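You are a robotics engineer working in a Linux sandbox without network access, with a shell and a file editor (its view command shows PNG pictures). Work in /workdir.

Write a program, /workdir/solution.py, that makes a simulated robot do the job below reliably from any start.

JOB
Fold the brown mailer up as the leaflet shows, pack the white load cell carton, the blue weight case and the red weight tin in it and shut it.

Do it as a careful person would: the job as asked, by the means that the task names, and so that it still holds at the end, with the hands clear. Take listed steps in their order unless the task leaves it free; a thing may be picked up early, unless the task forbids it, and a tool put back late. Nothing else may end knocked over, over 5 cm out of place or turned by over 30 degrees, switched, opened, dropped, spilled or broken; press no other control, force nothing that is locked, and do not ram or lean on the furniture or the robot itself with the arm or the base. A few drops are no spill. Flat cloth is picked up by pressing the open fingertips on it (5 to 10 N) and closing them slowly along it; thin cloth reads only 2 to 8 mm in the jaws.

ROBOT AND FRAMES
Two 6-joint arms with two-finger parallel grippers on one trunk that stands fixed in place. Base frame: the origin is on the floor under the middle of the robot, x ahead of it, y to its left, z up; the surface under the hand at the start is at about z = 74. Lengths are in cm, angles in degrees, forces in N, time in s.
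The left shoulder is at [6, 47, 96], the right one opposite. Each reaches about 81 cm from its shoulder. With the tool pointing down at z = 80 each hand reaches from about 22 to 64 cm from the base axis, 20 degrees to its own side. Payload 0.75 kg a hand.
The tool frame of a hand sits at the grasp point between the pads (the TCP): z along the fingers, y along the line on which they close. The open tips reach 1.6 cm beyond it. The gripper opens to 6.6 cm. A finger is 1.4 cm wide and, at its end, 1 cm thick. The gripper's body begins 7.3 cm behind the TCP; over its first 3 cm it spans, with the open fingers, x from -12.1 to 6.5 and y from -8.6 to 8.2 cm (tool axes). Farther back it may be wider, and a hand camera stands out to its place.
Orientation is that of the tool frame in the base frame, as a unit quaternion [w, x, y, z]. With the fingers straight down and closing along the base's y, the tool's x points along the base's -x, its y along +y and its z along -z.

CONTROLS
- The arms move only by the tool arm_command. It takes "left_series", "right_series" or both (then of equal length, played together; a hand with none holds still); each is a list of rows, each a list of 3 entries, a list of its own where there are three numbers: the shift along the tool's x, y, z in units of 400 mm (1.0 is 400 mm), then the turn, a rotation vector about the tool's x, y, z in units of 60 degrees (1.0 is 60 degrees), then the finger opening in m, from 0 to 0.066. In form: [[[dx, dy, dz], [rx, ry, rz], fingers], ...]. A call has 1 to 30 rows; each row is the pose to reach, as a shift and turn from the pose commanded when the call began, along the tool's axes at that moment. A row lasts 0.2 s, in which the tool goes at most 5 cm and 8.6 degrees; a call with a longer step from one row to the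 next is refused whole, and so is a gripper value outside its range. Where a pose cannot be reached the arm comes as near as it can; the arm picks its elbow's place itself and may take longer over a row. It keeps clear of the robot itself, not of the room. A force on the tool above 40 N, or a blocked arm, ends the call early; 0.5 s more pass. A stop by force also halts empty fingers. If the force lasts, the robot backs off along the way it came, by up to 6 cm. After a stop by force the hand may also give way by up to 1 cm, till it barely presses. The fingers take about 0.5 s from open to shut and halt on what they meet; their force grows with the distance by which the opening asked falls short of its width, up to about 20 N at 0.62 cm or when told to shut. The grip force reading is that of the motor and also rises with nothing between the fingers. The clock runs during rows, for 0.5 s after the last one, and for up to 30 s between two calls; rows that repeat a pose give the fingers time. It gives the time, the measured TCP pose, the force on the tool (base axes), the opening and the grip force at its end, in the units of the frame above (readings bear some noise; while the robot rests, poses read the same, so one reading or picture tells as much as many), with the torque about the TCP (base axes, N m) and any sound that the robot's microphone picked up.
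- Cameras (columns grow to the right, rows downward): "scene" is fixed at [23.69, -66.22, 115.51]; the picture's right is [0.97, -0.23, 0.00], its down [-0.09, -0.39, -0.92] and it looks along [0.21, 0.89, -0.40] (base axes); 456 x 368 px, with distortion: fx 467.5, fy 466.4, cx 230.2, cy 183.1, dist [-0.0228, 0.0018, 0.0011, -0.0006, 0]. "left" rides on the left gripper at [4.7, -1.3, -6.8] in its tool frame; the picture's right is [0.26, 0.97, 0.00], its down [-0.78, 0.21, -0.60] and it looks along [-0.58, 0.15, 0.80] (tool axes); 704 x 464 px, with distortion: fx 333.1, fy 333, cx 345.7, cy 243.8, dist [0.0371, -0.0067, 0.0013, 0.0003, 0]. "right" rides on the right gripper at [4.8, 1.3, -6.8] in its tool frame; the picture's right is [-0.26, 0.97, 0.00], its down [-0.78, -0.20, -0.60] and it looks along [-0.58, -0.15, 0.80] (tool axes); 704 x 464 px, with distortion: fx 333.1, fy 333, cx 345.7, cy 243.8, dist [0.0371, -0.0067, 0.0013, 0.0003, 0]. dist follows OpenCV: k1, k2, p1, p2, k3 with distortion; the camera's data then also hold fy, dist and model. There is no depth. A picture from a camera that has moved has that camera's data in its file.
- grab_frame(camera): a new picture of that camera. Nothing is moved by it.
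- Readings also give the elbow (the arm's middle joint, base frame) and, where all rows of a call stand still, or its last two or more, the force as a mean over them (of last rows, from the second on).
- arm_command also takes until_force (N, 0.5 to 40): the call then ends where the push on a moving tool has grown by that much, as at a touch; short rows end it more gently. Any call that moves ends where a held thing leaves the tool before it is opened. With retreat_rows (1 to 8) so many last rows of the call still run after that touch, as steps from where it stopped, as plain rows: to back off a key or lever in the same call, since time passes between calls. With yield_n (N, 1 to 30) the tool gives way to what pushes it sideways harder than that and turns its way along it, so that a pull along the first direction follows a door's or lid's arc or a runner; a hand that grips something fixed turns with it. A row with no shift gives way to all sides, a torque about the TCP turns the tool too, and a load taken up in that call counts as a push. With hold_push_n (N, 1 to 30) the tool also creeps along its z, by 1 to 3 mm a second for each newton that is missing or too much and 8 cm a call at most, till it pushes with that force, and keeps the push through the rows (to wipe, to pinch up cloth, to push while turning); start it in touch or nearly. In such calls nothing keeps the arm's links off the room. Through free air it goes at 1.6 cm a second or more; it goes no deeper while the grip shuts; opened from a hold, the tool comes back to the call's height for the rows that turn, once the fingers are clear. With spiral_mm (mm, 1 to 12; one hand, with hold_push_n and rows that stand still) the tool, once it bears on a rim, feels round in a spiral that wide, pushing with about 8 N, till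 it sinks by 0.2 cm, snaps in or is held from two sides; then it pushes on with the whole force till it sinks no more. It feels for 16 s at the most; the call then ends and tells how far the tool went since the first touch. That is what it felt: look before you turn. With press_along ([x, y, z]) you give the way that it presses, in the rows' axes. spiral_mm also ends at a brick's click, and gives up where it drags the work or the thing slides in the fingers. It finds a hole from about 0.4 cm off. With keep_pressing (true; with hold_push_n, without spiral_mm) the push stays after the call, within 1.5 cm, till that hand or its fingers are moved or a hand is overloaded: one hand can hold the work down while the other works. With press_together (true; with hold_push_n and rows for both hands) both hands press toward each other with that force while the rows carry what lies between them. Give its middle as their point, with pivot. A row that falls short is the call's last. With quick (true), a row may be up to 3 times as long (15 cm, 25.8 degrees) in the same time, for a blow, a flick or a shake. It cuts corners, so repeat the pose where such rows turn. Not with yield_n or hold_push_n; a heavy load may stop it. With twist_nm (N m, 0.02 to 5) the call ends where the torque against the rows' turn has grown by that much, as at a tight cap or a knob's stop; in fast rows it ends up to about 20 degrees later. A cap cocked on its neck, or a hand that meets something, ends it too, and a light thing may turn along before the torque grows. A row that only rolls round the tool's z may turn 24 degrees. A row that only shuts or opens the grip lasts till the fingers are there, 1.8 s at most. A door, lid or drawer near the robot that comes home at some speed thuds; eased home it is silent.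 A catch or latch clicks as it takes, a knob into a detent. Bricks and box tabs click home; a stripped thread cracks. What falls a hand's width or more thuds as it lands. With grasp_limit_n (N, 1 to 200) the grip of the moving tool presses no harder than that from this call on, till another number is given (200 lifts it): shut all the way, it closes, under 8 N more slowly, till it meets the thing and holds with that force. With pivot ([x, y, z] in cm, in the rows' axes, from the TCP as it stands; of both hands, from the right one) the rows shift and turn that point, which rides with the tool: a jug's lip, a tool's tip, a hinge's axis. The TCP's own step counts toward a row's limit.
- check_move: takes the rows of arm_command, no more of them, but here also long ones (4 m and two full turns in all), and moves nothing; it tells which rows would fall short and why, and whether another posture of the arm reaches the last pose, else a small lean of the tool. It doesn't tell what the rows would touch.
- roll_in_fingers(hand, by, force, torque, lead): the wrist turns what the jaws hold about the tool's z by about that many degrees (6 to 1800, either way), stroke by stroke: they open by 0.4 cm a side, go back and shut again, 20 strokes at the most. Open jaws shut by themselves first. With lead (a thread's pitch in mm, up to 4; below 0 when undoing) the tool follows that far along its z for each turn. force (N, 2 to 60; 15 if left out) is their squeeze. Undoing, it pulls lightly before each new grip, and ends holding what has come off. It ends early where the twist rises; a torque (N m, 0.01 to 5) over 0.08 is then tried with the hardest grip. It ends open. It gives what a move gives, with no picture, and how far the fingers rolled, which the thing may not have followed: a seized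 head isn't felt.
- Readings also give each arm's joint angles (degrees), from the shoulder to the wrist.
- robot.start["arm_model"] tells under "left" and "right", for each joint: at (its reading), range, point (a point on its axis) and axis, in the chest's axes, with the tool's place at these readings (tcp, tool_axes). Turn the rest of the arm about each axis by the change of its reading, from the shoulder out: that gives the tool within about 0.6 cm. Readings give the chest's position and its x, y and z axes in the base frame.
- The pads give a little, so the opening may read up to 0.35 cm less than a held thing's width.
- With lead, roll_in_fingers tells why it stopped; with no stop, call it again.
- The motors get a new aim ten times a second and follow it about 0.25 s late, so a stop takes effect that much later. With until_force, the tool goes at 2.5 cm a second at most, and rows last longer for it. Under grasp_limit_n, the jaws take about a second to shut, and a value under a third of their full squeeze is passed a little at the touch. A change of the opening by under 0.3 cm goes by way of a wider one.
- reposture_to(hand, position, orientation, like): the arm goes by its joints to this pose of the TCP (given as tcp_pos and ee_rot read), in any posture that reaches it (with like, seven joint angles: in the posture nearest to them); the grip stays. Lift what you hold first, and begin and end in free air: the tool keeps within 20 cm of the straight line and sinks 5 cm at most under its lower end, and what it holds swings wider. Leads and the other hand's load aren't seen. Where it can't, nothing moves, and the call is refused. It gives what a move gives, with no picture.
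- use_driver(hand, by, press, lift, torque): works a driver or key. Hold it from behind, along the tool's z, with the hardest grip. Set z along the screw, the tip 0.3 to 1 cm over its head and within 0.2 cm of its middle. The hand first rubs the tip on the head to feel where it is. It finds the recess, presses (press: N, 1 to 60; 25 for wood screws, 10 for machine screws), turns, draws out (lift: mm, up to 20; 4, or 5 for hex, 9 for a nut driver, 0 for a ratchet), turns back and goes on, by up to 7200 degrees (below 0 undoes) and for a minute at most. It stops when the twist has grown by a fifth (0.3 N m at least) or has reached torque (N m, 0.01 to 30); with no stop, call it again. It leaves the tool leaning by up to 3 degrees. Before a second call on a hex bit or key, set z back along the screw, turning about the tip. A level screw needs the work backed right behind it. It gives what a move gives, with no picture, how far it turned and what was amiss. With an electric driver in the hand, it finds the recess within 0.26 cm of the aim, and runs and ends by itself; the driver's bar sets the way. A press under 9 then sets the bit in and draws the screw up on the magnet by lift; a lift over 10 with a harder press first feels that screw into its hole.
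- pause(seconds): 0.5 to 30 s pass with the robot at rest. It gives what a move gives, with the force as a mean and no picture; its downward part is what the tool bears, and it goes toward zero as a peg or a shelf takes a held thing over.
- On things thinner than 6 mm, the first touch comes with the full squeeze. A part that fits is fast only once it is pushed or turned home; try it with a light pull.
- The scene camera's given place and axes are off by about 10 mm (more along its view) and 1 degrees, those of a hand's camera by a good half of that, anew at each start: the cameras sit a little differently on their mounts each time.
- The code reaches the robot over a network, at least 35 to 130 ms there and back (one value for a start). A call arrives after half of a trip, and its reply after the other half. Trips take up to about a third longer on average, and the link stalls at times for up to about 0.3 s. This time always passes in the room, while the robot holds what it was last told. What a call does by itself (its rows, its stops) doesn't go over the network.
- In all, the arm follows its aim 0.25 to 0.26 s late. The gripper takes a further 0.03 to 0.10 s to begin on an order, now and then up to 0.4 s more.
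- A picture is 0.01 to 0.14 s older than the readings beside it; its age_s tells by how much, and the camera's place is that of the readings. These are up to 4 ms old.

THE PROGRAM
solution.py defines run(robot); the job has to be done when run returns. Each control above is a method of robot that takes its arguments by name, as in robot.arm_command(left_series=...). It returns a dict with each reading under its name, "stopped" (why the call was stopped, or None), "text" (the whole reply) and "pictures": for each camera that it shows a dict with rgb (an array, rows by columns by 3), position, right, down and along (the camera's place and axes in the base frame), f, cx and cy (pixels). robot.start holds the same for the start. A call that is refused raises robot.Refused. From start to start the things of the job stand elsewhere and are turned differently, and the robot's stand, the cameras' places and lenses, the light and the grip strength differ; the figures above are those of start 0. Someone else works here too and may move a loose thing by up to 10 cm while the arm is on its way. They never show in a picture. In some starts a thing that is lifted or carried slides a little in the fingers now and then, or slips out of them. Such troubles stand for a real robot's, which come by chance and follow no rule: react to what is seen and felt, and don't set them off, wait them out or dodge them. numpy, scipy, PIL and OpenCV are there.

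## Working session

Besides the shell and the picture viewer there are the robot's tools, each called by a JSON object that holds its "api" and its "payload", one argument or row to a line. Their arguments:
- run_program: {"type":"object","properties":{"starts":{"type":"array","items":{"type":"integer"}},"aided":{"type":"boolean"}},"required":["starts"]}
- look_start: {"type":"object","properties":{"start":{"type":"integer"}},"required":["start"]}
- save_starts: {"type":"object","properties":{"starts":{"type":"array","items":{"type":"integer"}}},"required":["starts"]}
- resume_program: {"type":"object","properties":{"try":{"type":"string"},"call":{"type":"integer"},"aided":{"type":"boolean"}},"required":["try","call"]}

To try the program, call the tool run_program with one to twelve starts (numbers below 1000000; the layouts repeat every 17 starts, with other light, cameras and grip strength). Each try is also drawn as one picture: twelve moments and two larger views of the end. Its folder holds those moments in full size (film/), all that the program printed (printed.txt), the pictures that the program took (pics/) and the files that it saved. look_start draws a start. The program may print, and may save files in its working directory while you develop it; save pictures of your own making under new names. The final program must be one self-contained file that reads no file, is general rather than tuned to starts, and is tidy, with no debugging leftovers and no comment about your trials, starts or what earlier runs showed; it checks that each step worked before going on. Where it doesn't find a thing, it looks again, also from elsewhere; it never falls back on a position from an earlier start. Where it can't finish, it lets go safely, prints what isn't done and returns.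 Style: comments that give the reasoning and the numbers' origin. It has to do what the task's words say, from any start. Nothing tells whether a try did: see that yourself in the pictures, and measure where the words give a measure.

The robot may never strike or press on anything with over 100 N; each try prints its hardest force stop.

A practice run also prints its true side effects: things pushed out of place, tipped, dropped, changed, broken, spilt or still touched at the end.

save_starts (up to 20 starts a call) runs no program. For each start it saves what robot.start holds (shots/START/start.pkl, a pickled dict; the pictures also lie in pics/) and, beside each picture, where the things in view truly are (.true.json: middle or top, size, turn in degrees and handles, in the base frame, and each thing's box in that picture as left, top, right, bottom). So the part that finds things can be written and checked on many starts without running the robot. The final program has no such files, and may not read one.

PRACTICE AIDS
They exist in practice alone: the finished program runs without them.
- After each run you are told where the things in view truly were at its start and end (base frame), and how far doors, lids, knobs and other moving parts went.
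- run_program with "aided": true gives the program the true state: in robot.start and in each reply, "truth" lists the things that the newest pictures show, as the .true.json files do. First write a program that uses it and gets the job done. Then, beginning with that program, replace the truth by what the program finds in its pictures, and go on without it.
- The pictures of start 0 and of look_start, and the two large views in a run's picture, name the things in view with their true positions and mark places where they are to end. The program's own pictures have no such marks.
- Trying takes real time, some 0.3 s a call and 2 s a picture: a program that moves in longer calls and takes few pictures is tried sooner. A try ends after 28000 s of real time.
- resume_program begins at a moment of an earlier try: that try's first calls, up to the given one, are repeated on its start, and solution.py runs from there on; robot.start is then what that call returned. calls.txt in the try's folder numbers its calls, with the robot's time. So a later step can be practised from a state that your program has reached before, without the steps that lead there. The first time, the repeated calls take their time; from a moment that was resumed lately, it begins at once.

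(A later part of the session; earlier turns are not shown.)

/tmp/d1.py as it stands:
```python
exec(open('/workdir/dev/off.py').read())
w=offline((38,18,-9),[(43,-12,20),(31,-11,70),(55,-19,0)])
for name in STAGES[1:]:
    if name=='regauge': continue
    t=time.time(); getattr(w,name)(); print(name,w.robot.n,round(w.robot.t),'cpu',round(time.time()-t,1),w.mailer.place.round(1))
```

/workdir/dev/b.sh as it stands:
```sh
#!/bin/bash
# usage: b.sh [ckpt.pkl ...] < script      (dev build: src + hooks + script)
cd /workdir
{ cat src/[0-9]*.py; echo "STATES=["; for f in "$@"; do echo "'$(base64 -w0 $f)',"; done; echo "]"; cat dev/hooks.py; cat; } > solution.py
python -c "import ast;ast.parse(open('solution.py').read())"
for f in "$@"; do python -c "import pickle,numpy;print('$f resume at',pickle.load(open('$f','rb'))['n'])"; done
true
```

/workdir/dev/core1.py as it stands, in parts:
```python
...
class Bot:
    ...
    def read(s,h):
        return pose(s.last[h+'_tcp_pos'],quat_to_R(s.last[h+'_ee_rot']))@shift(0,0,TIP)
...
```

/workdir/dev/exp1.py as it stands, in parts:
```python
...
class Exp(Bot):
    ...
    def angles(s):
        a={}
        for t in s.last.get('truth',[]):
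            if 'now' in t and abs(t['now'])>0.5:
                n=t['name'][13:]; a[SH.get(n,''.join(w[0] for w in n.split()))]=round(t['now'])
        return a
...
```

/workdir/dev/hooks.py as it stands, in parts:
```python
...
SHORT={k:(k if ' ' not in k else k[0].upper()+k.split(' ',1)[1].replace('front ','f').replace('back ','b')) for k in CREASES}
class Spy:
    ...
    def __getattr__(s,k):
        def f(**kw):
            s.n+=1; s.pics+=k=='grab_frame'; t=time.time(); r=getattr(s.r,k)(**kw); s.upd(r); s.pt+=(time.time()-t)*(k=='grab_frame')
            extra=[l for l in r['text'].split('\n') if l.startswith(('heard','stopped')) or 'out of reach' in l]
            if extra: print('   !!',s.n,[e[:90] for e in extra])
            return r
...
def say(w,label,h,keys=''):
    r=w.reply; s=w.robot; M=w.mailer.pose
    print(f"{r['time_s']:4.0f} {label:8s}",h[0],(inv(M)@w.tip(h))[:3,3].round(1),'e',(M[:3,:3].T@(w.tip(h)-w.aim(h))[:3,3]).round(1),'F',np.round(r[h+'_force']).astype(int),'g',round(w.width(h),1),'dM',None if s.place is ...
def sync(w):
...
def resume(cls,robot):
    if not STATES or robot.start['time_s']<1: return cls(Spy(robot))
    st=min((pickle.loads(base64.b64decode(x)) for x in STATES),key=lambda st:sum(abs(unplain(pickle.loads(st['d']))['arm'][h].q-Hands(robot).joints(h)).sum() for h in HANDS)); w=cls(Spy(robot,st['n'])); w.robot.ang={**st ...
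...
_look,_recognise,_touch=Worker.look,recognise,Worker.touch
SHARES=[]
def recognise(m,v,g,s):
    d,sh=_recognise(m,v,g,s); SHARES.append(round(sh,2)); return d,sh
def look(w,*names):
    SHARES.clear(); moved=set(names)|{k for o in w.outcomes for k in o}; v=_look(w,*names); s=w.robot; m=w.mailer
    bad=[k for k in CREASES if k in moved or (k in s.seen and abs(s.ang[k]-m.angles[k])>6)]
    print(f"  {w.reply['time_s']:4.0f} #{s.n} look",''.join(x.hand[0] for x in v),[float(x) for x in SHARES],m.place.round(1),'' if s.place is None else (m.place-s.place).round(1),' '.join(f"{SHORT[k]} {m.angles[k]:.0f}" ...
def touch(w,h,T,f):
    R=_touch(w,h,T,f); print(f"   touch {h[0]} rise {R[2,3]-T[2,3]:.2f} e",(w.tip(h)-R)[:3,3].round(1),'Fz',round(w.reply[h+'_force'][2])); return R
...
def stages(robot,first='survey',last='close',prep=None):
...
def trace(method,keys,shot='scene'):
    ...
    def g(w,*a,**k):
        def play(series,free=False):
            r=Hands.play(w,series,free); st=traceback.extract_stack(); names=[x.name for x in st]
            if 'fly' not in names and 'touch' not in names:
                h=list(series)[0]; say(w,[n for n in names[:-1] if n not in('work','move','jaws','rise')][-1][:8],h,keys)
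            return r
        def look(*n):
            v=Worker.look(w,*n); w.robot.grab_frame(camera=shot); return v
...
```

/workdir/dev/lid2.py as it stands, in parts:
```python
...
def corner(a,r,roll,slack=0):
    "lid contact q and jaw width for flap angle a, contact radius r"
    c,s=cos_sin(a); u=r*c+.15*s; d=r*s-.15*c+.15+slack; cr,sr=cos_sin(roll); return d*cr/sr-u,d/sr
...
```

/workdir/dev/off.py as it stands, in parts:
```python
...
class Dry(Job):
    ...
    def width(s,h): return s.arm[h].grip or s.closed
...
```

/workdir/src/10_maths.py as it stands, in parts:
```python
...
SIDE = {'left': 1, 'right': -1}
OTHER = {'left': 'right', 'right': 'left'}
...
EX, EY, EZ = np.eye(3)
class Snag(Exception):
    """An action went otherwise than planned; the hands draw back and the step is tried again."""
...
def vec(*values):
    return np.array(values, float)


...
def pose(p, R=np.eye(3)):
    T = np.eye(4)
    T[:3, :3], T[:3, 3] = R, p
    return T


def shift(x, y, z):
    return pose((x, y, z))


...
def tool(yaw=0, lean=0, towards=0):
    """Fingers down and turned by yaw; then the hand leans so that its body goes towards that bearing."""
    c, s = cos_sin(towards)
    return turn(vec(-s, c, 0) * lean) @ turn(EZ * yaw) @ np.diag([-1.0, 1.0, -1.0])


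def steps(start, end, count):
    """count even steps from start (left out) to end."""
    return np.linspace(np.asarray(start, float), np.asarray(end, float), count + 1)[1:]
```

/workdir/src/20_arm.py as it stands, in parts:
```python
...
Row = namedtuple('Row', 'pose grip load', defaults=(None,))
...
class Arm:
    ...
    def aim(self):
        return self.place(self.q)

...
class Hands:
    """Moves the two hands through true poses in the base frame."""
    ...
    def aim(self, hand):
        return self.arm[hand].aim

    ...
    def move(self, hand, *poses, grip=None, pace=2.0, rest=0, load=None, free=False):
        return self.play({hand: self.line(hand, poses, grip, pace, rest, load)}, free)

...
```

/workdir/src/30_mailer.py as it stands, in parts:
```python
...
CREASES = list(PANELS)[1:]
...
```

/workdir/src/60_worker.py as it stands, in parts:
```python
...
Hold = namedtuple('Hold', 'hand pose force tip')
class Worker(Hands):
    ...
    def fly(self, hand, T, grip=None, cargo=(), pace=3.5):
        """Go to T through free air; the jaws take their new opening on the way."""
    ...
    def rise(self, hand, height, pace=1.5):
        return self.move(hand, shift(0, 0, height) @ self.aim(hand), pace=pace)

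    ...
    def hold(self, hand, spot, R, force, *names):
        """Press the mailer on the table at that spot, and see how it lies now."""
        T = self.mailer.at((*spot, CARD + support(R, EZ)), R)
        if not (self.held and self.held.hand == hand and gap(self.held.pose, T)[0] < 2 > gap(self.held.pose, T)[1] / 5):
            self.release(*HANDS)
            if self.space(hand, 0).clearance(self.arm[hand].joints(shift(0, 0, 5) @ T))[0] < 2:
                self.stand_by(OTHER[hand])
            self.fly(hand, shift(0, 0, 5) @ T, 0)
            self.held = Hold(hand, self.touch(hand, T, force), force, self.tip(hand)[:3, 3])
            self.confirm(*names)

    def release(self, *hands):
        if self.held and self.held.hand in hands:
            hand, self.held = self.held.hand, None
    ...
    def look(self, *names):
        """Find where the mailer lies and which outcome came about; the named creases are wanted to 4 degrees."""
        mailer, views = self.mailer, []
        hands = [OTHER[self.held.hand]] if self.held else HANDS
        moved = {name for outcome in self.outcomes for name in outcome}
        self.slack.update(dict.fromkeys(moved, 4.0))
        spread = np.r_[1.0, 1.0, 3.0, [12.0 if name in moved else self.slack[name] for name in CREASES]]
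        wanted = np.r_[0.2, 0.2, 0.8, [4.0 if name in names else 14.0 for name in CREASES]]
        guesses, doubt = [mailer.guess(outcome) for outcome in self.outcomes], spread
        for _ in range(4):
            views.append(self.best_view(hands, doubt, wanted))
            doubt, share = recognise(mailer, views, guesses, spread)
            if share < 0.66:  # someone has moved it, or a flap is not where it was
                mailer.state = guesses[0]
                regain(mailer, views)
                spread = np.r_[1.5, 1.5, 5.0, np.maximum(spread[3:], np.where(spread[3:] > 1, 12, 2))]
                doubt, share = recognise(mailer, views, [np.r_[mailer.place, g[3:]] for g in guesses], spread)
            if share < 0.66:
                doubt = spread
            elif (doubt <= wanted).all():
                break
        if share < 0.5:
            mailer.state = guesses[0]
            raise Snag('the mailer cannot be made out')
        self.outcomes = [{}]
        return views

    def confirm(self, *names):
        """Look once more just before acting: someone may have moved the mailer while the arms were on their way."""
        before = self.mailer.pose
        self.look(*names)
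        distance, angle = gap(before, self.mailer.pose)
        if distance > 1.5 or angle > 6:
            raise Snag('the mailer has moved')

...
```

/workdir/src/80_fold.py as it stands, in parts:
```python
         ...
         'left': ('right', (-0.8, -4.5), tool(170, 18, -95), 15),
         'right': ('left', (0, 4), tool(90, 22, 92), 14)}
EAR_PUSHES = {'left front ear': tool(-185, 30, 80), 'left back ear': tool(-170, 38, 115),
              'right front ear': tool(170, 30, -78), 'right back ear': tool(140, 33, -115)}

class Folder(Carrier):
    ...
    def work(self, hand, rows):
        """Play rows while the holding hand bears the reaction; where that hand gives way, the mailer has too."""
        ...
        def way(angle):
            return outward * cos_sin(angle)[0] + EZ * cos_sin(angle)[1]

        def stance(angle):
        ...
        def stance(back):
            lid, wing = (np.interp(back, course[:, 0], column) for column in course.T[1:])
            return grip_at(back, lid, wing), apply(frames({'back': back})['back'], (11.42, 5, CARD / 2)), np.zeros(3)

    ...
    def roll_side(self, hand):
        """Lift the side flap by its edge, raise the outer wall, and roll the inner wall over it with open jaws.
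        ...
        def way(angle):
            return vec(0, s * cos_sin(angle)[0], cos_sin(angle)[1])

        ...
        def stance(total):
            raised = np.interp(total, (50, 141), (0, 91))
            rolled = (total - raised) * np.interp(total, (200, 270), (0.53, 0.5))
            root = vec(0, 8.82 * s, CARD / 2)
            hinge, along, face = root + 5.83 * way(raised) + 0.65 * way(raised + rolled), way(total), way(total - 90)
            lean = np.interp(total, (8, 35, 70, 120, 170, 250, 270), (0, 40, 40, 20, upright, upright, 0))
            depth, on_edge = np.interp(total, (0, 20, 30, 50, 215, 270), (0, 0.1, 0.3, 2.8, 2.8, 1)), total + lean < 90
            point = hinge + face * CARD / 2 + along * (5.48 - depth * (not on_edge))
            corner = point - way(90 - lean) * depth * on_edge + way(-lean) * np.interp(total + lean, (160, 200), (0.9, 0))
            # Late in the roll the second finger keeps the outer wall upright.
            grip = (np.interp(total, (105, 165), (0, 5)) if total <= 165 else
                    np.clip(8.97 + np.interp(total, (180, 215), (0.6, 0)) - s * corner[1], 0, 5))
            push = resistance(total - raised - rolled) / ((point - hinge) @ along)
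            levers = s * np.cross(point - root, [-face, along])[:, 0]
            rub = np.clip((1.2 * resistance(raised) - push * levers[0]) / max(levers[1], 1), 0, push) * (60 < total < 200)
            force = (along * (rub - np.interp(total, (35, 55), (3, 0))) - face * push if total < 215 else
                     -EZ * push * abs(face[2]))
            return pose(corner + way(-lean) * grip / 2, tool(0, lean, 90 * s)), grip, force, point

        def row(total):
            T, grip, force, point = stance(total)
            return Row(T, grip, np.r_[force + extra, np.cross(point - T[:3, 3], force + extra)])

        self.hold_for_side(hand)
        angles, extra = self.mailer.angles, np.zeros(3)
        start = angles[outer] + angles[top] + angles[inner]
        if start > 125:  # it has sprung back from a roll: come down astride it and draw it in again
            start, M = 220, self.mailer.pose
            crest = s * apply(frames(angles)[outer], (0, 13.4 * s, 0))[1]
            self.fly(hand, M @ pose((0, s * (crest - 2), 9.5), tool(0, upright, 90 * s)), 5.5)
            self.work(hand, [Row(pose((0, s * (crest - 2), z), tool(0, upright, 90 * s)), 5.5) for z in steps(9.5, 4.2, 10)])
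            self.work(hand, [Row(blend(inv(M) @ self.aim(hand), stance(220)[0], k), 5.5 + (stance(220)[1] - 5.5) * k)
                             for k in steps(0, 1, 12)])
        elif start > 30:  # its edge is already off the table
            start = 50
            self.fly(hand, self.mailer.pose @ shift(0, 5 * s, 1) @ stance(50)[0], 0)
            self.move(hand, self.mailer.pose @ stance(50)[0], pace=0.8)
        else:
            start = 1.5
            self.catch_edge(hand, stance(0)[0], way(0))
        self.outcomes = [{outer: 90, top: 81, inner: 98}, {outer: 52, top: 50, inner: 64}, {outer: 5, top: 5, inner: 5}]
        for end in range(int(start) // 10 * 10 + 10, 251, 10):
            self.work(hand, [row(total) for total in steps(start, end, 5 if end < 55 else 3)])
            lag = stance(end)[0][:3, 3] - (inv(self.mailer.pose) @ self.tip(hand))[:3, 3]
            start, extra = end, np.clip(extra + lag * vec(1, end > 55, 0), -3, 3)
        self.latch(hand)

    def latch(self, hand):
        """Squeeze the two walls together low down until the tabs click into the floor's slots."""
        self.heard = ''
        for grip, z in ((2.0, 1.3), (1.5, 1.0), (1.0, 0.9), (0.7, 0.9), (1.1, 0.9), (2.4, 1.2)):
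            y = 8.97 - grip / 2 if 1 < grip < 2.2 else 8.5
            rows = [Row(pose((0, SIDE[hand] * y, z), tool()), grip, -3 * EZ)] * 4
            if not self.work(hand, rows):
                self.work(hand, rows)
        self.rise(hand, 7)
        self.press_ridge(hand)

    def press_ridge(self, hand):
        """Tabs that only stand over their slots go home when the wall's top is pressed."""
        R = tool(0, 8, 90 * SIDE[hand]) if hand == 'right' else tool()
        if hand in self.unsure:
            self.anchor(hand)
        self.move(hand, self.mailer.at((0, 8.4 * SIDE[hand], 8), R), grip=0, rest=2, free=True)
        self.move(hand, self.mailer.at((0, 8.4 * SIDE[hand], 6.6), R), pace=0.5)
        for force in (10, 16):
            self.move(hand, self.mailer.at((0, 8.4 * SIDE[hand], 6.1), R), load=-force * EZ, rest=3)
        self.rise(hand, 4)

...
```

View /workdir/pics/m.png

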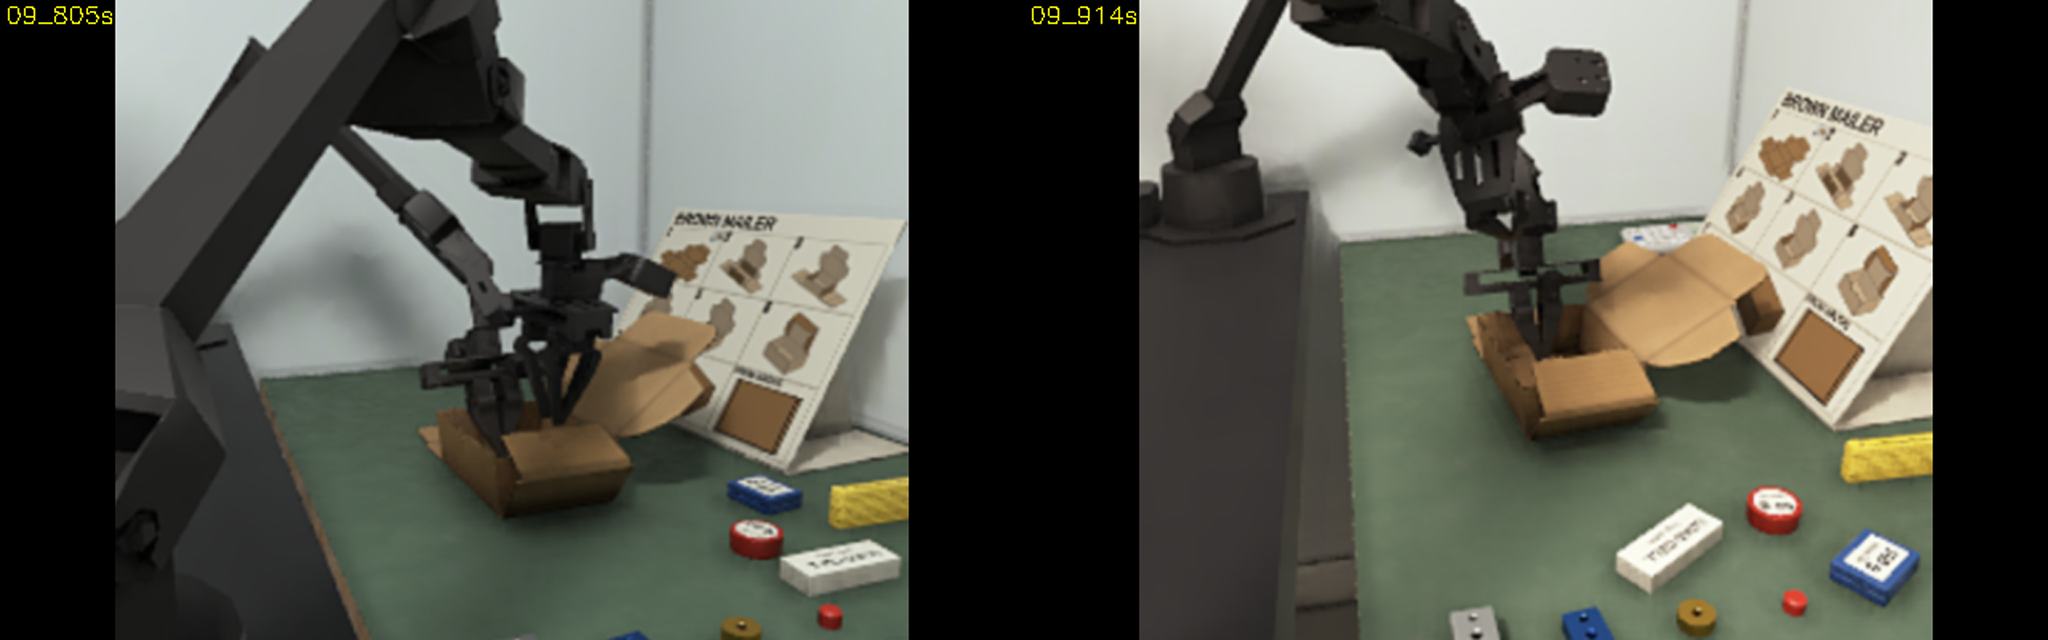

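```bash
cd /workdir; python - <<'E'
def sub(f,a,b):
    s=open(f).read(); assert s.count(a)==1,(f,a,s.count(a)); open(f,'w').write(s.replace(a,b))
f='src/80_fold.py'
sub(f,'''            raised = np.interp(total, (50, 141), (0, 91))
''','''            raised = np.interp(total - ahead, (0, 91), (0, 91))
''')
sub(f,'''            lean = np.interp(total, (8, 35, 70, 120, 170, 250, 270), (0, 40, 40, 20, upright, upright, 0))
''','''            lean = max(np.interp(total, (8, 35, 70, 120, 170, 250, 270), (0, 40, 40, 20, upright, upright, 0)),
                       0.7 * (91 - raised) * (total > 120))
''')
sub(f,'''            grip = (np.interp(total, (105, 165), (0, 5)) if total <= 165 else
                    np.clip(8.97 + np.interp(total, (180, 215), (0.6, 0)) - s * corner[1], 0, 5))
''','''            behind = root + 5.83 * way(raised) + way(-lean) * np.interp(total, (180, 215), (0.75, 0.15))
            grip = (np.interp(total, (105, 165), (0, 5)) if total <= 165 and ahead == 50 else
                    np.clip((behind - corner) @ way(-lean) + 0.5 * (lean > 10), 0, 5))
''')
s=open(f).read()
a=s.index("        if start > 125:"); b=s.index("        elif start > 30:")
s=s[:a]+'''        ahead = 50  # how far the inner wall has turned when the outer one begins to rise
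        if start > 125:  # it has sprung back from a roll: come down astride it and draw it in again
            ahead = start - angles[outer]
            T, grip = stance(start)[:2]
            self.fly(hand, self.mailer.pose @ shift(0, 1.5 * s, 3.5) @ T, grip)
            self.move(hand, self.mailer.pose @ shift(0, 0.5 * s, 0.8) @ T, pace=0.8, free=True)
'''+s[b:]
a=s.index("    def latch"); b=s.index("    def press_ridge")
s=s[:a]+'''    def latch(self, hand):
        """Shut the jaws low on the two walls while sliding down them: the drag pulls the tabs into the floor's slots."""
        def row(grip, z, press):
            return Row(pose((0, SIDE[hand] * min(8.97 - grip / 2, 8.5), z), tool()), grip, -press * EZ)

        self.heard = ''
        for a, b, count in (((2.4, 2.6, 2), (1.9, 2.2, 8), 3), ((1.9, 2.2, 8), (0.6, 1.0, 14), 6), ((0.6, 1, 14), (0.6, 0.7, 14), 3)):
            rows = [row(*key) for key in steps(a, b, count)]
            for _ in range(3):
                if 'click' in self.heard or self.work(hand, rows):
                    break
                rows = rows[-2:]
        self.work(hand, [row(1.3, 1.1, 3)] * 3)
        self.work(hand, [row(2.4, 1.4, 0)] * 3)
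        self.rise(hand, 7)
        self.press_ridge(hand)

'''+s[b:]
s=s.replace("for end in range(int(start) // 10 * 10 + 10, 251, 10):","for end in range(int(start) // 10 * 10 + 10, 251, 10):")
open(f,'w').write(s)
sub(f,'''EAR_PUSHES = {'left front ear': tool(-185, 30, 80), 'left back ear': tool(-170, 38, 115),
              'right front ear': tool(170, 30, -78), 'right back ear': tool(140, 33, -115)}''','''EAR_PUSHES = {'left back ear': tool(-170, 38, 115), 'left front ear': tool(-180, 30, 90),
              'right back ear': tool(140, 33, -115), 'right front ear': tool(170, 30, -90)}''')
sub('src/60_worker.py',"[4.0 if name in names else 14.0 for name in CREASES]]","[4.0 if name in names and 'ear' not in name else 14.0 for name in CREASES]]")
E
python /tmp/d1.py 2>&1 | sed -n 5,12p
dev/b.sh runs/058_start4/ck_ears.pkl <<'E'
trace('latch','Router Rtop Rinner Louter Ltop Linner')
def run(robot):
    w=resume(Job,robot); L=w.latch
    def abort(h):
        w.move(h,w.aim(h),grip=4.5,rest=3); w.rise(h,8); w.look('right outer','right top','right inner'); w.robot.grab_frame(camera='scene'); say(w,'sprung',h,'Router Rtop Rinner')
    w.latch=abort; w.roll_side('right'); del w.latch
    trace('roll_side','Router Rtop Rinner'); w.roll_side('right')
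E
(for i in 1 2 3 4 5 6; do sleep 20; top -bn1 | head -10 | tail -4; done > /tmp/top.txt 2>&1 &)
```

```text
     tight fly left -0.7 raise_back
back_wall 99 179 cpu 3.7 [41.5  6.5  0. ]
front_wall 130 244 cpu 2.0 [41.5  6.5  0. ]
     margin left -2.1 ['<lambda>', 'fold_ear', 'move']
     margin left 1.6 ['view_from', 'fly', 'fly']
ears 200 472 cpu 5.0 [41.5  6.5  0. ]
sides 293 600 cpu 3.6 [41.5  6.5  0. ]
place_box 303 618 cpu 1.6 [33.7 -0.5  0. ]
runs/058_start4/ck_ears.pkl resume at 298
```

{"api": "resume_program", "payload": {
  "try": "runs/058_start4",
  "call": 298,
  "aided": true
}}

```text
start 4: the program crashed; ended at 783 s after 32 calls; force stops 1, the hardest at 40 N; side effects: order box right side is still touched; order box right inner is still touched; picture: runs/060_start4/film.png
truly, at the start (base frame, cm): brown mailer middle [34.8, 8.3, 74.1], turned -77.0 degrees; white load cell carton middle [52.6, -9.3, 74.8], turned 161.0 degrees; brown mailer inside top [35.2, 8.4, 74.3], turned -77.0 degrees; blue weight case middle [61.7, -8.8, 74.8], turned 97.0 degrees; red weight tin middle [54.4, -17.0, 74.8], turned -71.0 degrees; brown mailer left back ear middle [40.5, 20.9, 74.1], turned to 0.0 degrees (shut 90.0, open 0.0); brown mailer left outer wall middle [32.1, 19.8, 74.1], turned to -0.0 degrees (shut 90.0, open 0.0); brown mailer left wall top middle [31.4, 22.9, 74.1], turned to 0.0 degrees (shut 90.0, open 0.0); brown mailer back wall middle [43.1, 10.3, 74.1], turned to -0.0 degrees (shut 90.0, open 0.0); brown mailer left inner wall middle [30.6, 26.0, 74.1], turned to 0.0 degrees (shut 90.0, open 0.0); brown mailer left lid wing middle [49.1, 21.8, 74.1], turned to 0.0 degrees (shut 90.0, open 0.0); blue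 spacer middle [36.5, -29.0, 74.6], turned -86.0 degrees; brown mailer left front ear middle [24.1, 17.1, 74.1], turned to -0.0 degrees (shut 90.0, open 0.0); thumb nut middle [44.0, -29.0, 74.7], turned 0.0 degrees; brown mailer lid middle [51.3, 12.2, 74.1], turned to -0.0 degrees (shut 90.0, open 0.0); brown mailer right inner wall middle [38.9, -9.4, 74.1], turned to 0.0 degrees (shut 90.0, open 0.0)
truly, at the end (base frame, cm): brown mailer middle [42.4, 5.5, 74.1], turned -89.0 degrees; white load cell carton middle [57.2, -23.7, 74.8], turned 179.0 degrees; brown mailer inside top [42.8, 5.5, 74.3], turned -89.0 degrees; blue weight case middle [61.7, -8.8, 74.8], turned 97.0 degrees; red weight tin middle [54.4, -17.0, 74.8], turned -71.0 degrees; brown mailer right wall top middle [42.5, -3.1, 80.0], turned to 84.3 degrees (shut 90.0, open 0.0); brown mailer right inner wall middle [42.5, -1.4, 77.5], turned to 67.8 degrees (shut 90.0, open 0.0); brown mailer right outer wall middle [42.5, -3.4, 77.1], turned to 88.5 degrees (shut 90.0, open 0.0); brown mailer right front ear middle [39.0, -3.1, 77.2], turned to 89.4 degrees (shut 90.0, open 0.0); brown mailer left back ear middle [45.7, 14.2, 77.2], turned to 86.1 degrees (shut 90.0, open 0.0); brown mailer left front ear middle [38.6, 14.4, 77.2], turned to 78.2 degrees (shut 90.0, open 0.0); brown mailer left outer wall middle [42.1, 17.3, 74.2], turned to 0.7 degrees (shut 90.0, open 0.0); brown mailer back wall middle [48.4, 5.6, 77.0], turned to 83.0 degrees (shut 90.0, open 0.0); brown mailer front wall middle [36.4, 5.4, 77.0], turned to 83.1 degrees (shut 90.0, open 0.0); brown mailer left wall top middle [42.1, 20.5, 74.2], turned to -0.0 degrees (shut 90.0, open 0.0); brown mailer right lid wing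 middle [53.5, -4.1, 83.1], turned to -0.9 degrees (shut 90.0, open 0.0)
truly, parts that move: brown mailer left back ear turns from 90 (shut) to 0 (open) degrees: 0 at the start, 0 to 86.1 on the way, 86.1 at the end; brown mailer left outer wall turns from 90 (shut) to 0 (open) degrees: -0 at the start, -0 to 0.7 on the way, 0.7 at the end; brown mailer left wall top turns from 90 (shut) to 0 (open) degrees: 0 at the start, 0 to 0 on the way, -0 at the end; brown mailer back wall turns from 90 (shut) to 0 (open) degrees: -0 at the start, -0 to 83.9 on the way, 83 at the end; brown mailer left inner wall turns from 90 (shut) to 0 (open) degrees: 0 at the start, 0 to 0 on the way, -0 at the end; brown mailer left lid wing turns from 90 (shut) to 0 (open) degrees: 0 at the start, 0 to 10.5 on the way, 10.5 at the end; brown mailer left front ear turns from 90 (shut) to 0 (open) degrees: -0 at the start, -0 to 78.2 on the way, 78.2 at the end; brown mailer lid turns from 90 (shut) to 0 (open) degrees: -0 at the start, -47.2 to -0 on the way, -47.2 at the end
   touch r rise -0.13 e [-0.2 -0.1  0. ] Fz 9
   !! 330 ['stopped in row 3 (left hand): the force on the tool passed its limit at 40 N (the readings']
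Traceback (most recent call last):
  File "solution.py", line 2155, in run
    w.latch=abort; w.roll_side('right'); del w.latch
                   ~~~~~~~~~~~^^^^^^^^^
  File "solution.py", line 1731, in roll_side
    self.work(hand, [row(total) for total in steps(start, end, 5 if end < 55 else 3)])
    ~~~~~~~~~^^^^^^^^^^^^^^^^^^^^^^^^^^^^^^^^^^^^^^^^^^^^^^^^^^^^^^^^^^^^^^^^^^^^^^^^^
  File "solution.py", line 1474, in work
    finished = self.play(series)
  File "solution.py", line 314, in play
    raise Snag(trouble)
<run_path>.Snag: stopped in row 3 (left hand): the force on the tool passed its limit at 40 N (the readings are from after the stop); the commanded pose is now the measured one
```

```bash
cat /tmp/top.txt | cut -c1-90 | head -12; cd /workdir; head -n 24 runs/060*/printed.txt | cut -c1-150
```

```text
  PID USER      PR  NI    VIRT    RES    SHR S  %CPU  %MEM     TIME+ COMMAND
    1 root      10 -10   69192  14392   9816 S   0.0   0.4   1:25.90 process_a+
    2 root      20   0       0      0      0 S   0.0   0.0   0:00.00 kthreadd
    3 root      20   0       0      0      0 S   0.0   0.0   0:00.00 pool_work+
  PID USER      PR  NI    VIRT    RES    SHR S  %CPU  %MEM     TIME+ COMMAND
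  439 root      20   0   42248  25308   5544 R   4.8   0.6   5:10.33 python3.13
    1 root      10 -10   69192  14392   9816 S   0.0   0.4   1:25.96 process_a+
    2 root      20   0       0      0      0 S   0.0   0.0   0:00.00 kthreadd
  PID USER      PR  NI    VIRT    RES    SHR S  %CPU  %MEM     TIME+ COMMAND
 7780 agent     20   0    8484   5600   3340 R   4.8   0.1   0:00.01 top
    1 root      10 -10   69192  14396   9816 S   0.0   0.4   1:26.02 process_a+
    2 root      20   0       0      0      0 S   0.0   0.0   0:00.00 kthreadd
   touch r rise -0.13 e [-0.2 -0.1  0. ] Fz 9
   !! 330 ['stopped in row 3 (left hand): the force on the tool passed its limit at 40 N (the readings']
Traceback (most recent call last):
  File "solution.py", line 2155, in run
    w.latch=abort; w.roll_side('right'); del w.latch
                   ~~~~~~~~~~~^^^^^^^^^
  File "solution.py", line 1731, in roll_side
    self.work(hand, [row(total) for total in steps(start, end, 5 if end < 55 else 3)])
    ~~~~~~~~~^^^^^^^^^^^^^^^^^^^^^^^^^^^^^^^^^^^^^^^^^^^^^^^^^^^^^^^^^^^^^^^^^^^^^^^^^
  File "solution.py", line 1474, in work
    finished = self.play(series)
  File "solution.py", line 314, in play
    raise Snag(trouble)
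<run_path>.Snag: stopped in row 3 (left hand): the force on the tool passed its limit at 40 N (the readings are from after the stop); the commanded po
```

```bash
cd /workdir; python - <<'E'
def sub(f,a,b):
    s=open(f).read(); assert s.count(a)==1,(f,a,s.count(a)); open(f,'w').write(s.replace(a,b))
sub('dev/hooks.py',"""'g',round(w.width(h),1),'dM'""","""'g',round(w.width(h),1),'o',np.round(r[OTHER[h]+'_force']).astype(int),'dM'""")
sub('dev/hooks.py',"""            r=Hands.play(w,series,free); st=traceback.extract_stack(); names=[x.name for x in st]
            if 'fly' not in names and 'touch' not in names:
                h=list(series)[0]; say(w,[n for n in names[:-1] if n not in('work','move','jaws','rise')][-1][:8],h,keys)
            return r
""","""            names=[x.name for x in traceback.extract_stack()]
            try: return Hands.play(w,series,free)
            finally:
                if 'fly' not in names and 'touch' not in names:
                    h=list(series)[0]; say(w,[n for n in names[:-1] if n not in('work','move','jaws','rise')][-1][:6],h,keys)
""")
open('dev/hooks.py','a').write('''
def quiet(f):
    "run(robot) with its prints in log.txt"
    def run(robot):
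        import sys; out=sys.stdout; sys.stdout=open('log.txt','w',buffering=1)
        try: f(robot)
        except Exception: print(traceback.format_exc()[-700:])
        sys.stdout=out; print(open('log.txt').read()[-150:])
    return run
''')
sub('dev/hooks.py',"[e[:90] for e in extra]","[e.replace('stopped in ','').replace('the force on the tool passed its limit','FORCE').replace('the held thing left the tool','left')[:34] for e in extra]")
E
dev/b.sh runs/058_start4/ck_ears.pkl <<'E'
trace('roll_side','Router Rtop Rinner')
@quiet
def run(robot):
    w=resume(Job,robot); L=w.latch
    def abort(h):
        w.move(h,w.aim(h),grip=4.5,rest=3); w.rise(h,8); w.look('right outer','right top','right inner'); w.robot.grab_frame(camera='scene'); say(w,'sprung',h,'Router Rtop Rinner')
    w.latch=abort; w.roll_side('right'); del w.latch
    w.roll_side('right')
E
```

```text
runs/058_start4/ck_ears.pkl resume at 298
```

{"api": "resume_program", "payload": {
  "try": "runs/058_start4",
  "call": 298,
  "aided": true
}}

```text
start 4: the program ran to its end; ended at 857 s after 62 calls; force stops 1, the hardest at 46 N; side effects: order box is still touched; order box right side is still touched; order box right roll is still touched; order box right inner is still touched; picture: runs/061_start4/film.png
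truly, at the start (base frame, cm): brown mailer middle [34.8, 8.3, 74.1], turned -77.0 degrees; white load cell carton middle [52.6, -9.3, 74.8], turned 161.0 degrees; brown mailer inside top [35.2, 8.4, 74.3], turned -77.0 degrees; blue weight case middle [61.7, -8.8, 74.8], turned 97.0 degrees; red weight tin middle [54.4, -17.0, 74.8], turned -71.0 degrees; brown mailer left back ear middle [40.5, 20.9, 74.1], turned to 0.0 degrees (shut 90.0, open 0.0); brown mailer left outer wall middle [32.1, 19.8, 74.1], turned to -0.0 degrees (shut 90.0, open 0.0); brown mailer left wall top middle [31.4, 22.9, 74.1], turned to 0.0 degrees (shut 90.0, open 0.0); brown mailer back wall middle [43.1, 10.3, 74.1], turned to -0.0 degrees (shut 90.0, open 0.0); brown mailer left inner wall middle [30.6, 26.0, 74.1], turned to 0.0 degrees (shut 90.0, open 0.0); brown mailer left lid wing middle [49.1, 21.8, 74.1], turned to 0.0 degrees (shut 90.0, open 0.0); blue spacer middle [36.5, -29.0, 74.6], turned -86.0 degrees; brown mailer left front ear middle [24.1, 17.1, 74.1], turned to -0.0 degrees (shut 90.0, open 0.0); thumb nut middle [44.0, -29.0, 74.7], turned 0.0 degrees; brown mailer lid middle [51.3, 12.2, 74.1], turned to -0.0 degrees (shut 90.0, open 0.0); brown mailer right inner wall middle [38.9, -9.4, 74.1], turned to 0.0 degrees (shut 90.0, open 0.0)
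truly, at the end (base frame, cm): brown mailer middle [42.7, 5.5, 74.1], turned -88.0 degrees; white load cell carton middle [57.2, -23.7, 74.8], turned 179.0 degrees; brown mailer inside top [43.1, 5.5, 74.3], turned -88.0 degrees; blue weight case middle [61.7, -8.8, 74.8], turned 97.0 degrees; red weight tin middle [54.4, -17.0, 74.8], turned -71.0 degrees; brown mailer right wall top middle [43.1, -2.9, 80.1], turned to 57.5 degrees (shut 90.0, open 0.0); brown mailer right inner wall middle [42.9, 0.3, 79.9], turned to 37.7 degrees (shut 90.0, open 0.0); brown mailer right outer wall middle [43.1, -3.3, 77.1], turned to 92.0 degrees (shut 90.0, open 0.0); brown mailer left back ear middle [45.9, 14.4, 77.2], turned to 83.3 degrees (shut 90.0, open 0.0); brown mailer left front ear middle [38.8, 14.3, 77.2], turned to 79.2 degrees (shut 90.0, open 0.0); brown mailer right front ear middle [39.4, -2.3, 77.2], turned to 110.5 degrees (shut 90.0, open 0.0); brown mailer left outer wall middle [42.2, 17.2, 74.2], turned to 0.7 degrees (shut 90.0, open 0.0); brown mailer front wall middle [36.8, 5.2, 77.0], turned to 83.6 degrees (shut 90.0, open 0.0); brown mailer back wall middle [48.7, 5.7, 77.0], turned to 83.5 degrees (shut 90.0, open 0.0); brown mailer left wall top middle [42.1, 20.4, 74.2], turned to -0.0 degrees (shut 90.0, open 0.0); brown mailer right lid wing middle [54.0, -3.9, 83.2], turned to -0.9 degrees (shut 90.0, open 0.0)
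truly, parts that move: brown mailer left back ear turns from 90 (shut) to 0 (open) degrees: 0 at the start, 0 to 83.4 on the way, 83.3 at the end; brown mailer left outer wall turns from 90 (shut) to 0 (open) degrees: -0 at the start, -0 to 0.7 on the way, 0.7 at the end; brown mailer left wall top turns from 90 (shut) to 0 (open) degrees: 0 at the start, 0 to 0 on the way, -0 at the end; brown mailer back wall turns from 90 (shut) to 0 (open) degrees: -0 at the start, -0 to 84.3 on the way, 83.5 at the end; brown mailer left inner wall turns from 90 (shut) to 0 (open) degrees: 0 at the start, -0.1 to 0 on the way, -0.1 at the end; brown mailer left lid wing turns from 90 (shut) to 0 (open) degrees: 0 at the start, 0 to 10.6 on the way, 10.6 at the end; brown mailer left front ear turns from 90 (shut) to 0 (open) degrees: -0 at the start, -0 to 79.2 on the way, 79.2 at the end; brown mailer lid turns from 90 (shut) to 0 (open) degrees: -0 at the start, -47.4 to -0 on the way, -47.4 at the end
ow 3 (right hand): the force on the tool passed its limit at 46 N (the readings are from after the stop); the commanded pose is now the measured one
```

```bash
cd /workdir; cat runs/061*/log.txt | cut -c1-150
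```

```text
   touch r rise -0.13 e [-0.2 -0.2  0. ] Fz 11
 745 catch_   r [ -0.2 -21.9  -0.1] e [-0.2 -0.3  0. ] F [-10 -16  10] g 0.0 o [ 0  1 23] dM [-0.  -0.5 -1. ] 0 Rinner=-0 Rtop=0 Router=-0
 746 catch_   r [ -0.2 -21.9  -0.1] e [-0.2 -0.3  0. ] F [ -8 -20  11] g 0.0 o [ 0  1 22] dM [-0.  -0.5 -1. ] 0 Rinner=-0 Rtop=0 Router=0
 748 catch_   r [ -0.2 -21.8  -0.1] e [-0.2 -0.3 -0.1] F [ -4 -13  -3] g 0.0 o [-2  3 25] dM [-0.  -0.5 -1. ] 0 Rinner=-0 Rtop=0 Router=0
 750 roll_s   r [ -0.2 -21.8   0.7] e [-0.2 -0.2 -0.2] F [ 6 -4 -3] g 0.0 o [-2  9 21] dM [-0.  -0.5 -1. ] 0 Rinner=2 Rtop=2 Router=2
 752 roll_s   r [ -0.  -21.5   1.6] e [-0.  -0.2 -0.1] F [ 4 -6 -2] g 0.0 o [-1  8 23] dM [-0.  -0.6  0. ] 0 Rinner=10 Rtop=10 Router=-0
 754 roll_s   r [  0.1 -20.2   2.6] e [0.1 0.5 0.4] F [ 0 -2  2] g 0.0 o [ 1  8 22] dM [-0.1 -0.6  0. ] 0 Rinner=12 Rtop=13 Router=8
 755 roll_s   r [ -0.2 -18.8   2.1] e [-0.2  0.5  0.1] F [-4 -5  3] g 0.0 o [ 0  8 22] dM [-0.1 -0.6  0. ] 0 Rinner=11 Rtop=12 Router=13
 757 roll_s   r [  0.1 -17.7   2.1] e [0.1 0.1 0.3] F [ -8 -12   5] g 0.0 o [ 2  7 24] dM [ 0.  -0.6  0. ] 0 Rinner=17 Rtop=30 Router=4
 758 roll_s   r [  0.2 -17.1   3.6] e [0.2 0.2 0.3] F [ 0 -5 -4] g 0.0 o [ 2  4 23] dM [-0.  -0.6  1. ] 0 Rinner=15 Rtop=31 Router=15
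 759 roll_s   r [  0.2 -16.    5. ] e [0.2 0.5 0.5] F [ 0 -3 -4] g 0.0 o [ 3  4 23] dM [-0.  -0.6  1. ] 0 Rinner=14 Rtop=32 Router=27
 761 roll_s   r [  0.  -15.3   6.2] e [0.  0.3 0.5] F [ 2 -1 -4] g 0.0 o [-2  5 23] dM [-0.  -0.6  1. ] 0 Rinner=10 Rtop=25 Router=39
 762 roll_s   r [  0.  -14.3   7. ] e [0.  0.2 0.3] F [ 2  0 -4] g 0.0 o [ 0  5 23] dM [-0.  -0.6  1. ] 0 Rinner=10 Rtop=25 Router=48
 763 roll_s   r [ -0.1 -13.1   7.8] e [-0.1  0.1  0.3] F [-4 -5  1] g 0.0 o [-2  6 23] dM [-0.  -0.6  0. ] 0 Rinner=9 Rtop=23 Router=59
 765 roll_s   r [ -0.2 -11.8   8.2] e [-0.2  0.3  0.2] F [-4 -6  4] g 0.4 o [-2  6 20] dM [-0.  -0.6  0. ] 0 Rinner=9 Rtop=23 Router=70
 766 roll_s   r [ -0.1 -10.9   8.1] e [-0.1  0.1 -0. ] F [-6 -6  3] g 1.3 o [ 0  3 21] dM [-0.  -0.6  0. ] 0 Rinner=9 Rtop=22 Router=79
 768 roll_s   r [ -0.  -10.    7.9] e [-0.  -0.1 -0.2] F [-6 -6  2] g 2.0 o [-1  2 21] dM [-0.  -0.6  0. ] 0 Rinner=8 Rtop=21 Router=88
 769 roll_s   r [ 0.1 -9.3  7.5] e [ 0.1 -0.5 -0.3] F [-8 -8  3] g 2.9 o [ 0  1 20] dM [-0.  -0.6  0. ] 0 Rinner=13 Rtop=33 Router=91
 770 roll_s   r [ 0.1 -9.2  7.3] e [ 0.1 -0.3 -0.2] F [-7 -7  3] g 3.8 o [-2  3 20] dM [-0.  -0.6  1. ] 0 Rinner=14 Rtop=41 Router=92
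 772 roll_s   r [ 0.1 -9.1  7. ] e [ 0.1 -0.3 -0.1] F [-6 -7  3] g 4.5 o [-1  1 20] dM [-0.  -0.6  1. ] 0 Rinner=15 Rtop=51 Router=91
 773 roll_s   r [ 0.1 -8.2  6.6] e [ 0.1 -0.4 -0.3] F [-7 -8  3] g 3.3 o [ 0  1 21] dM [-0.  -0.6  1. ] 0 Rinner=15 Rtop=63 Router=90
 775 roll_s   r [ 0.2 -7.8  6.2] e [ 0.2 -0.1 -0.1] F [1 0 4] g 3.6 o [ 0  1 20] dM [-0.  -0.6  1. ] 0 Rinner=14 Rtop=70 Router=91
 776 roll_s   r [ 0.2 -7.7  5.8] e [ 0.2 -0.2 -0.1] F [-4 -7  4] g 3.6 o [-4  4 21] dM [-0.  -0.6  1. ] 0 Rinner=18 Rtop=74 Router=91
 778 roll_s   r [ 0.3 -7.5  5.3] e [ 0.3 -0.2 -0. ] F [-6 -7  4] g 3.5 o [-5  1 24] dM [-0.  -0.6  1. ] 0 Rinner=21 Rtop=81 Router=90
 780 roll_s   r [ 0.2 -7.6  5.1] e [ 0.2 -0.3  0.2] F [-3 -4  6] g 3.2 o [-3 -1 23] dM [-0.  -0.6  0. ] 0 Rinner=26 Rtop=83 Router=90
 781 roll_s   r [ 0.2 -7.7  4.5] e [ 0.2 -0.4  0.1] F [ -5 -10   9] g 2.9 o [-1  2 26] dM [-0.  -0.6  0. ] 0 Rinner=35 Rtop=86 Router=91
 782 roll_s   r [ 0.3 -7.8  4.1] e [ 0.3 -0.5  0.4] F [ 0 -7 11] g 2.8 o [-1  3 26] dM [-0.  -0.6  0. ] 0 Rinner=44 Rtop=88 Router=91
   !! 331 ['row 3 (right hand): left; the comm']
 784 roll_s   r [-0.3 -7.9  2.9] e [0. 0. 0.] F [-3 -2  0] g 2.4 o [-2  2  5] dM [ 0.1 -0.4  0. ] 0 Rinner=66 Rtop=88 Router=89
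 785 roll_s   r [ 0.1 -8.   2.7] e [ 0.1 -0.5  0.3] F [ -2 -11  11] g 2.0 o [-4  9 24] dM [ 0.2 -0.5  1. ] 0 Rinner=71 Rtop=89 Router=91
 787 abort    r [ 0.  -7.8  2.2] e [ 0.1 -0.2 -0.2] F [2 3 2] g 4.5 o [-5  9 26] dM [ 0.1 -0.5  1. ] 0 Rinner=65 Rtop=78 Router=87
 789 abort    r [ 0.4 -8.  10.6] e [ 0.5 -0.4  0.2] F [ 1  2 -3] g 4.5 o [-5  9 24] dM [ 0.1 -0.5  1. ] 0 Rinner=36 Rtop=51 Router=52
   825 #343 look rrrr [0.9, 0.83, 0.84, 0.83] [42.5  5.7  2.1] [-0.   0.4  1.1] Lfear 94/78 Router 52 Rtop 54 Rinner 33
 825 sprung   r [-3.7 -3.2 24.3] e [0.1 0.  0.1] F [-4 -6 -1] g 6.6 o [-1  6 23] dM [ 0.1 -0.4 -1.1] 0 Rinner~36 Rtop~51 Router~52
 838 roll_s   r [  0.  -13.1   7.1] e [0.  0.  0.1] F [-5 -4  2] g 3.4 o [-2  5 23] dM [ 0.1 -0.4 -1.1] 0 Rinner=36 Rtop=51 Router=52
 840 roll_s   r [ -0.7 -11.7   6.1] e [-0.7  0.8 -0. ] F [-5 -5  2] g 3.4 o [ 0  3 22] dM [ 0.1 -0.4 -1.1] 0 Rinner=37 Rtop=55 Router=54
 841 roll_s   r [  0.2 -11.7   6.3] e [ 0.2 -0.4 -0.3] F [-3 -2  3] g 3.6 o [ 2  2 22] dM [ 0.1 -0.1 -1.1] 0 Rinner=38 Rtop=56 Router=54
 843 roll_s   r [  0.3 -10.6   6.5] e [ 0.3 -0.5 -0.3] F [-6 -7  1] g 3.7 o [ 3 -1 21] dM [ 0.1 -0.1 -1.1] 0 Rinner=39 Rtop=58 Router=62
 844 roll_s   r [ 0.2 -9.   6.4] e [ 0.2 -0.3 -0.4] F [-6 -8  1] g 3.3 o [ 3 -1 21] dM [ 0.1 -0.1 -1.1] 0 Rinner=40 Rtop=60 Router=72
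 846 roll_s   r [ 0.1 -8.   6. ] e [ 0.1 -0.4 -0.4] F [-1 -1  3] g 3.7 o [ 1  1 21] dM [-0.  -0.1 -1.1] 0 Rinner=42 Rtop=63 Router=77
 848 roll_s   r [ 0.1 -7.4  6. ] e [0.1 0.1 0.1] F [-7 -9  6] g 3.7 o [ 1  2 22] dM [-0.  -0.1 -1.1] 0 Rinner=41 Rtop=58 Router=84
 849 roll_s   r [ 0.1 -7.   6. ] e [0.1 0.3 0.6] F [-4 -1 10] g 3.5 o [-1 -1 19] dM [-0.  -0.1 -1.1] 0 Rinner=39 Rtop=56 Router=88
 851 roll_s   r [ 0.1 -7.1  5.9] e [0.1 0.2 1.1] F [-4 -3 16] g 3.1 o [ 0 -3 19] dM [ 0.1 -0.2 -1.1] 0 Rinner=39 Rtop=58 Router=89
 852 roll_s   r [ 0.2 -7.   5.9] e [0.2 0.3 1.6] F [-5 -6 21] g 3.0 o [ 2 -1 20] dM [ 0.1 -0.2 -1.1] 0 Rinner=39 Rtop=56 Router=92
 854 roll_s   r [ 0.2 -7.   5.9] e [0.2 0.3 2.2] F [-4 -6 28] g 2.8 o [ 1 -2 20] dM [ 0.1 -0.2 -0.1] 0 Rinner=39 Rtop=55 Router=93
 856 roll_s   r [ 0.2 -6.9  5.9] e [0.2 0.5 2.9] F [-9 -9 32] g 2.5 o [-1 -1 21] dM [ 0.1 -0.1 -0.1] 0 Rinner=38 Rtop=56 Router=94
   !! 360 ['row 3 (right hand): FORCE at 46 N ']
 857 roll_s   r [ 0.4 -7.1  5.9] e [0. 0. 0.] F [-1 -2  4] g 2.4 o [-1  2  4] dM [ 0.1 -0.1 -0.1] 0 Rinner=38 Rtop=58 Router=92
(w,*a,**k)
                ~^^^^^^^^^^
  File "solution.py", line 1731, in roll_side
    self.work(hand, [row(total) for total in steps(start, end, 5 if end < 55 else 3)])
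    ~~~~~~~~~^^^^^^^^^^^^^^^^^^^^^^^^^^^^^^^^^^^^^^^^^^^^^^^^^^^^^^^^^^^^^^^^^^^^^^^^^
  File "solution.py", line 1474, in work
    finished = self.play(series)
  File "solution.py", line 2139, in play
    try: return Hands.play(w,series,free)
                ~~~~~~~~~~^^^^^^^^^^^^^^^
  File "solution.py", line 314, in play
    raise Snag(trouble)
<run_path>.Snag: stopped in row 3 (right hand): the force on the tool passed its limit at 46 N (the readings are from after the stop); the commanded p
```

```bash
cd /workdir; python - <<'E'
def sub(f,a,b):
    s=open(f).read(); assert s.count(a)==1,(f,a,s.count(a)); open(f,'w').write(s.replace(a,b))
f='src/80_fold.py'
sub(f,"np.interp(total, (180, 215), (0.75, 0.15))","np.interp(total, (200, 235), (1.4, 0.15))")
sub(f,"np.clip((behind - corner) @ way(-lean) + 0.5 * (lean > 10), 0, 5))","np.clip((behind - corner) @ way(-lean), 0, 5))")
sub(f,"""            start, extra = end, np.clip(extra + lag * vec(1, end > 55, 0), -3, 3)
""","""            if lag[2] < -1.5:
                raise Snag(f'the {hand} wall does not roll in')
            if end > 200:  # with the jaws astride the wall, the box hardly needs holding
                self.held = self.held._replace(force=6)
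            start, extra = end, np.clip(extra + lag * vec(1, end > 55, 0), -3, 3)
""")
sub(f,"'right': ('left', (0, 4), tool(90, 22, 92), 14)}","'right': ('left', (0, 4), tool(90, 22, 92), 13)}")
sub(f,"""            self.held = Hold(hand, self.touch(hand, T, force)""","""""") if 0 else None
sub('src/60_worker.py',"""            self.confirm(*names)

""","""            self.confirm(*names)
        self.held = self.held._replace(force=force)

""")
sub('src/60_worker.py',"[4.0 if name in names and 'ear' not in name else 14.0 for name in CREASES]]","[5.0 if name in names and name.split()[-1] not in ('ear', 'top', 'inner') else 14.0 for name in CREASES]]")
sub('dev/hooks.py',"SHARES.append(round(sh,2)); return d,sh","SHARES.append(round(sh,2)); DOUBT[:]=[d]; return d,sh")
sub('dev/hooks.py',"SHARES=[]\n","SHARES=[]; DOUBT=[]\n")
sub('dev/hooks.py',"[float(x) for x in SHARES],","[float(x) for x in SHARES],DOUBT[0][:3].round(1),")
sub('dev/hooks.py',"""f"{SHORT[k]} {m.angles[k]:.0f}"+""","""f"{SHORT[k]} {m.angles[k]:.0f}"+(f"({DOUBT[0][3+CREASES.index(k)]:.0f})" if k in names else '')+""")
E
dev/b.sh runs/058_start4/ck_ears.pkl <<'E'
trace('latch','Router Rtop Rinner Louter Ltop Linner')
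@quiet
def run(robot): stages(robot,'sides')
E
```

```text
runs/058_start4/ck_ears.pkl resume at 298
```

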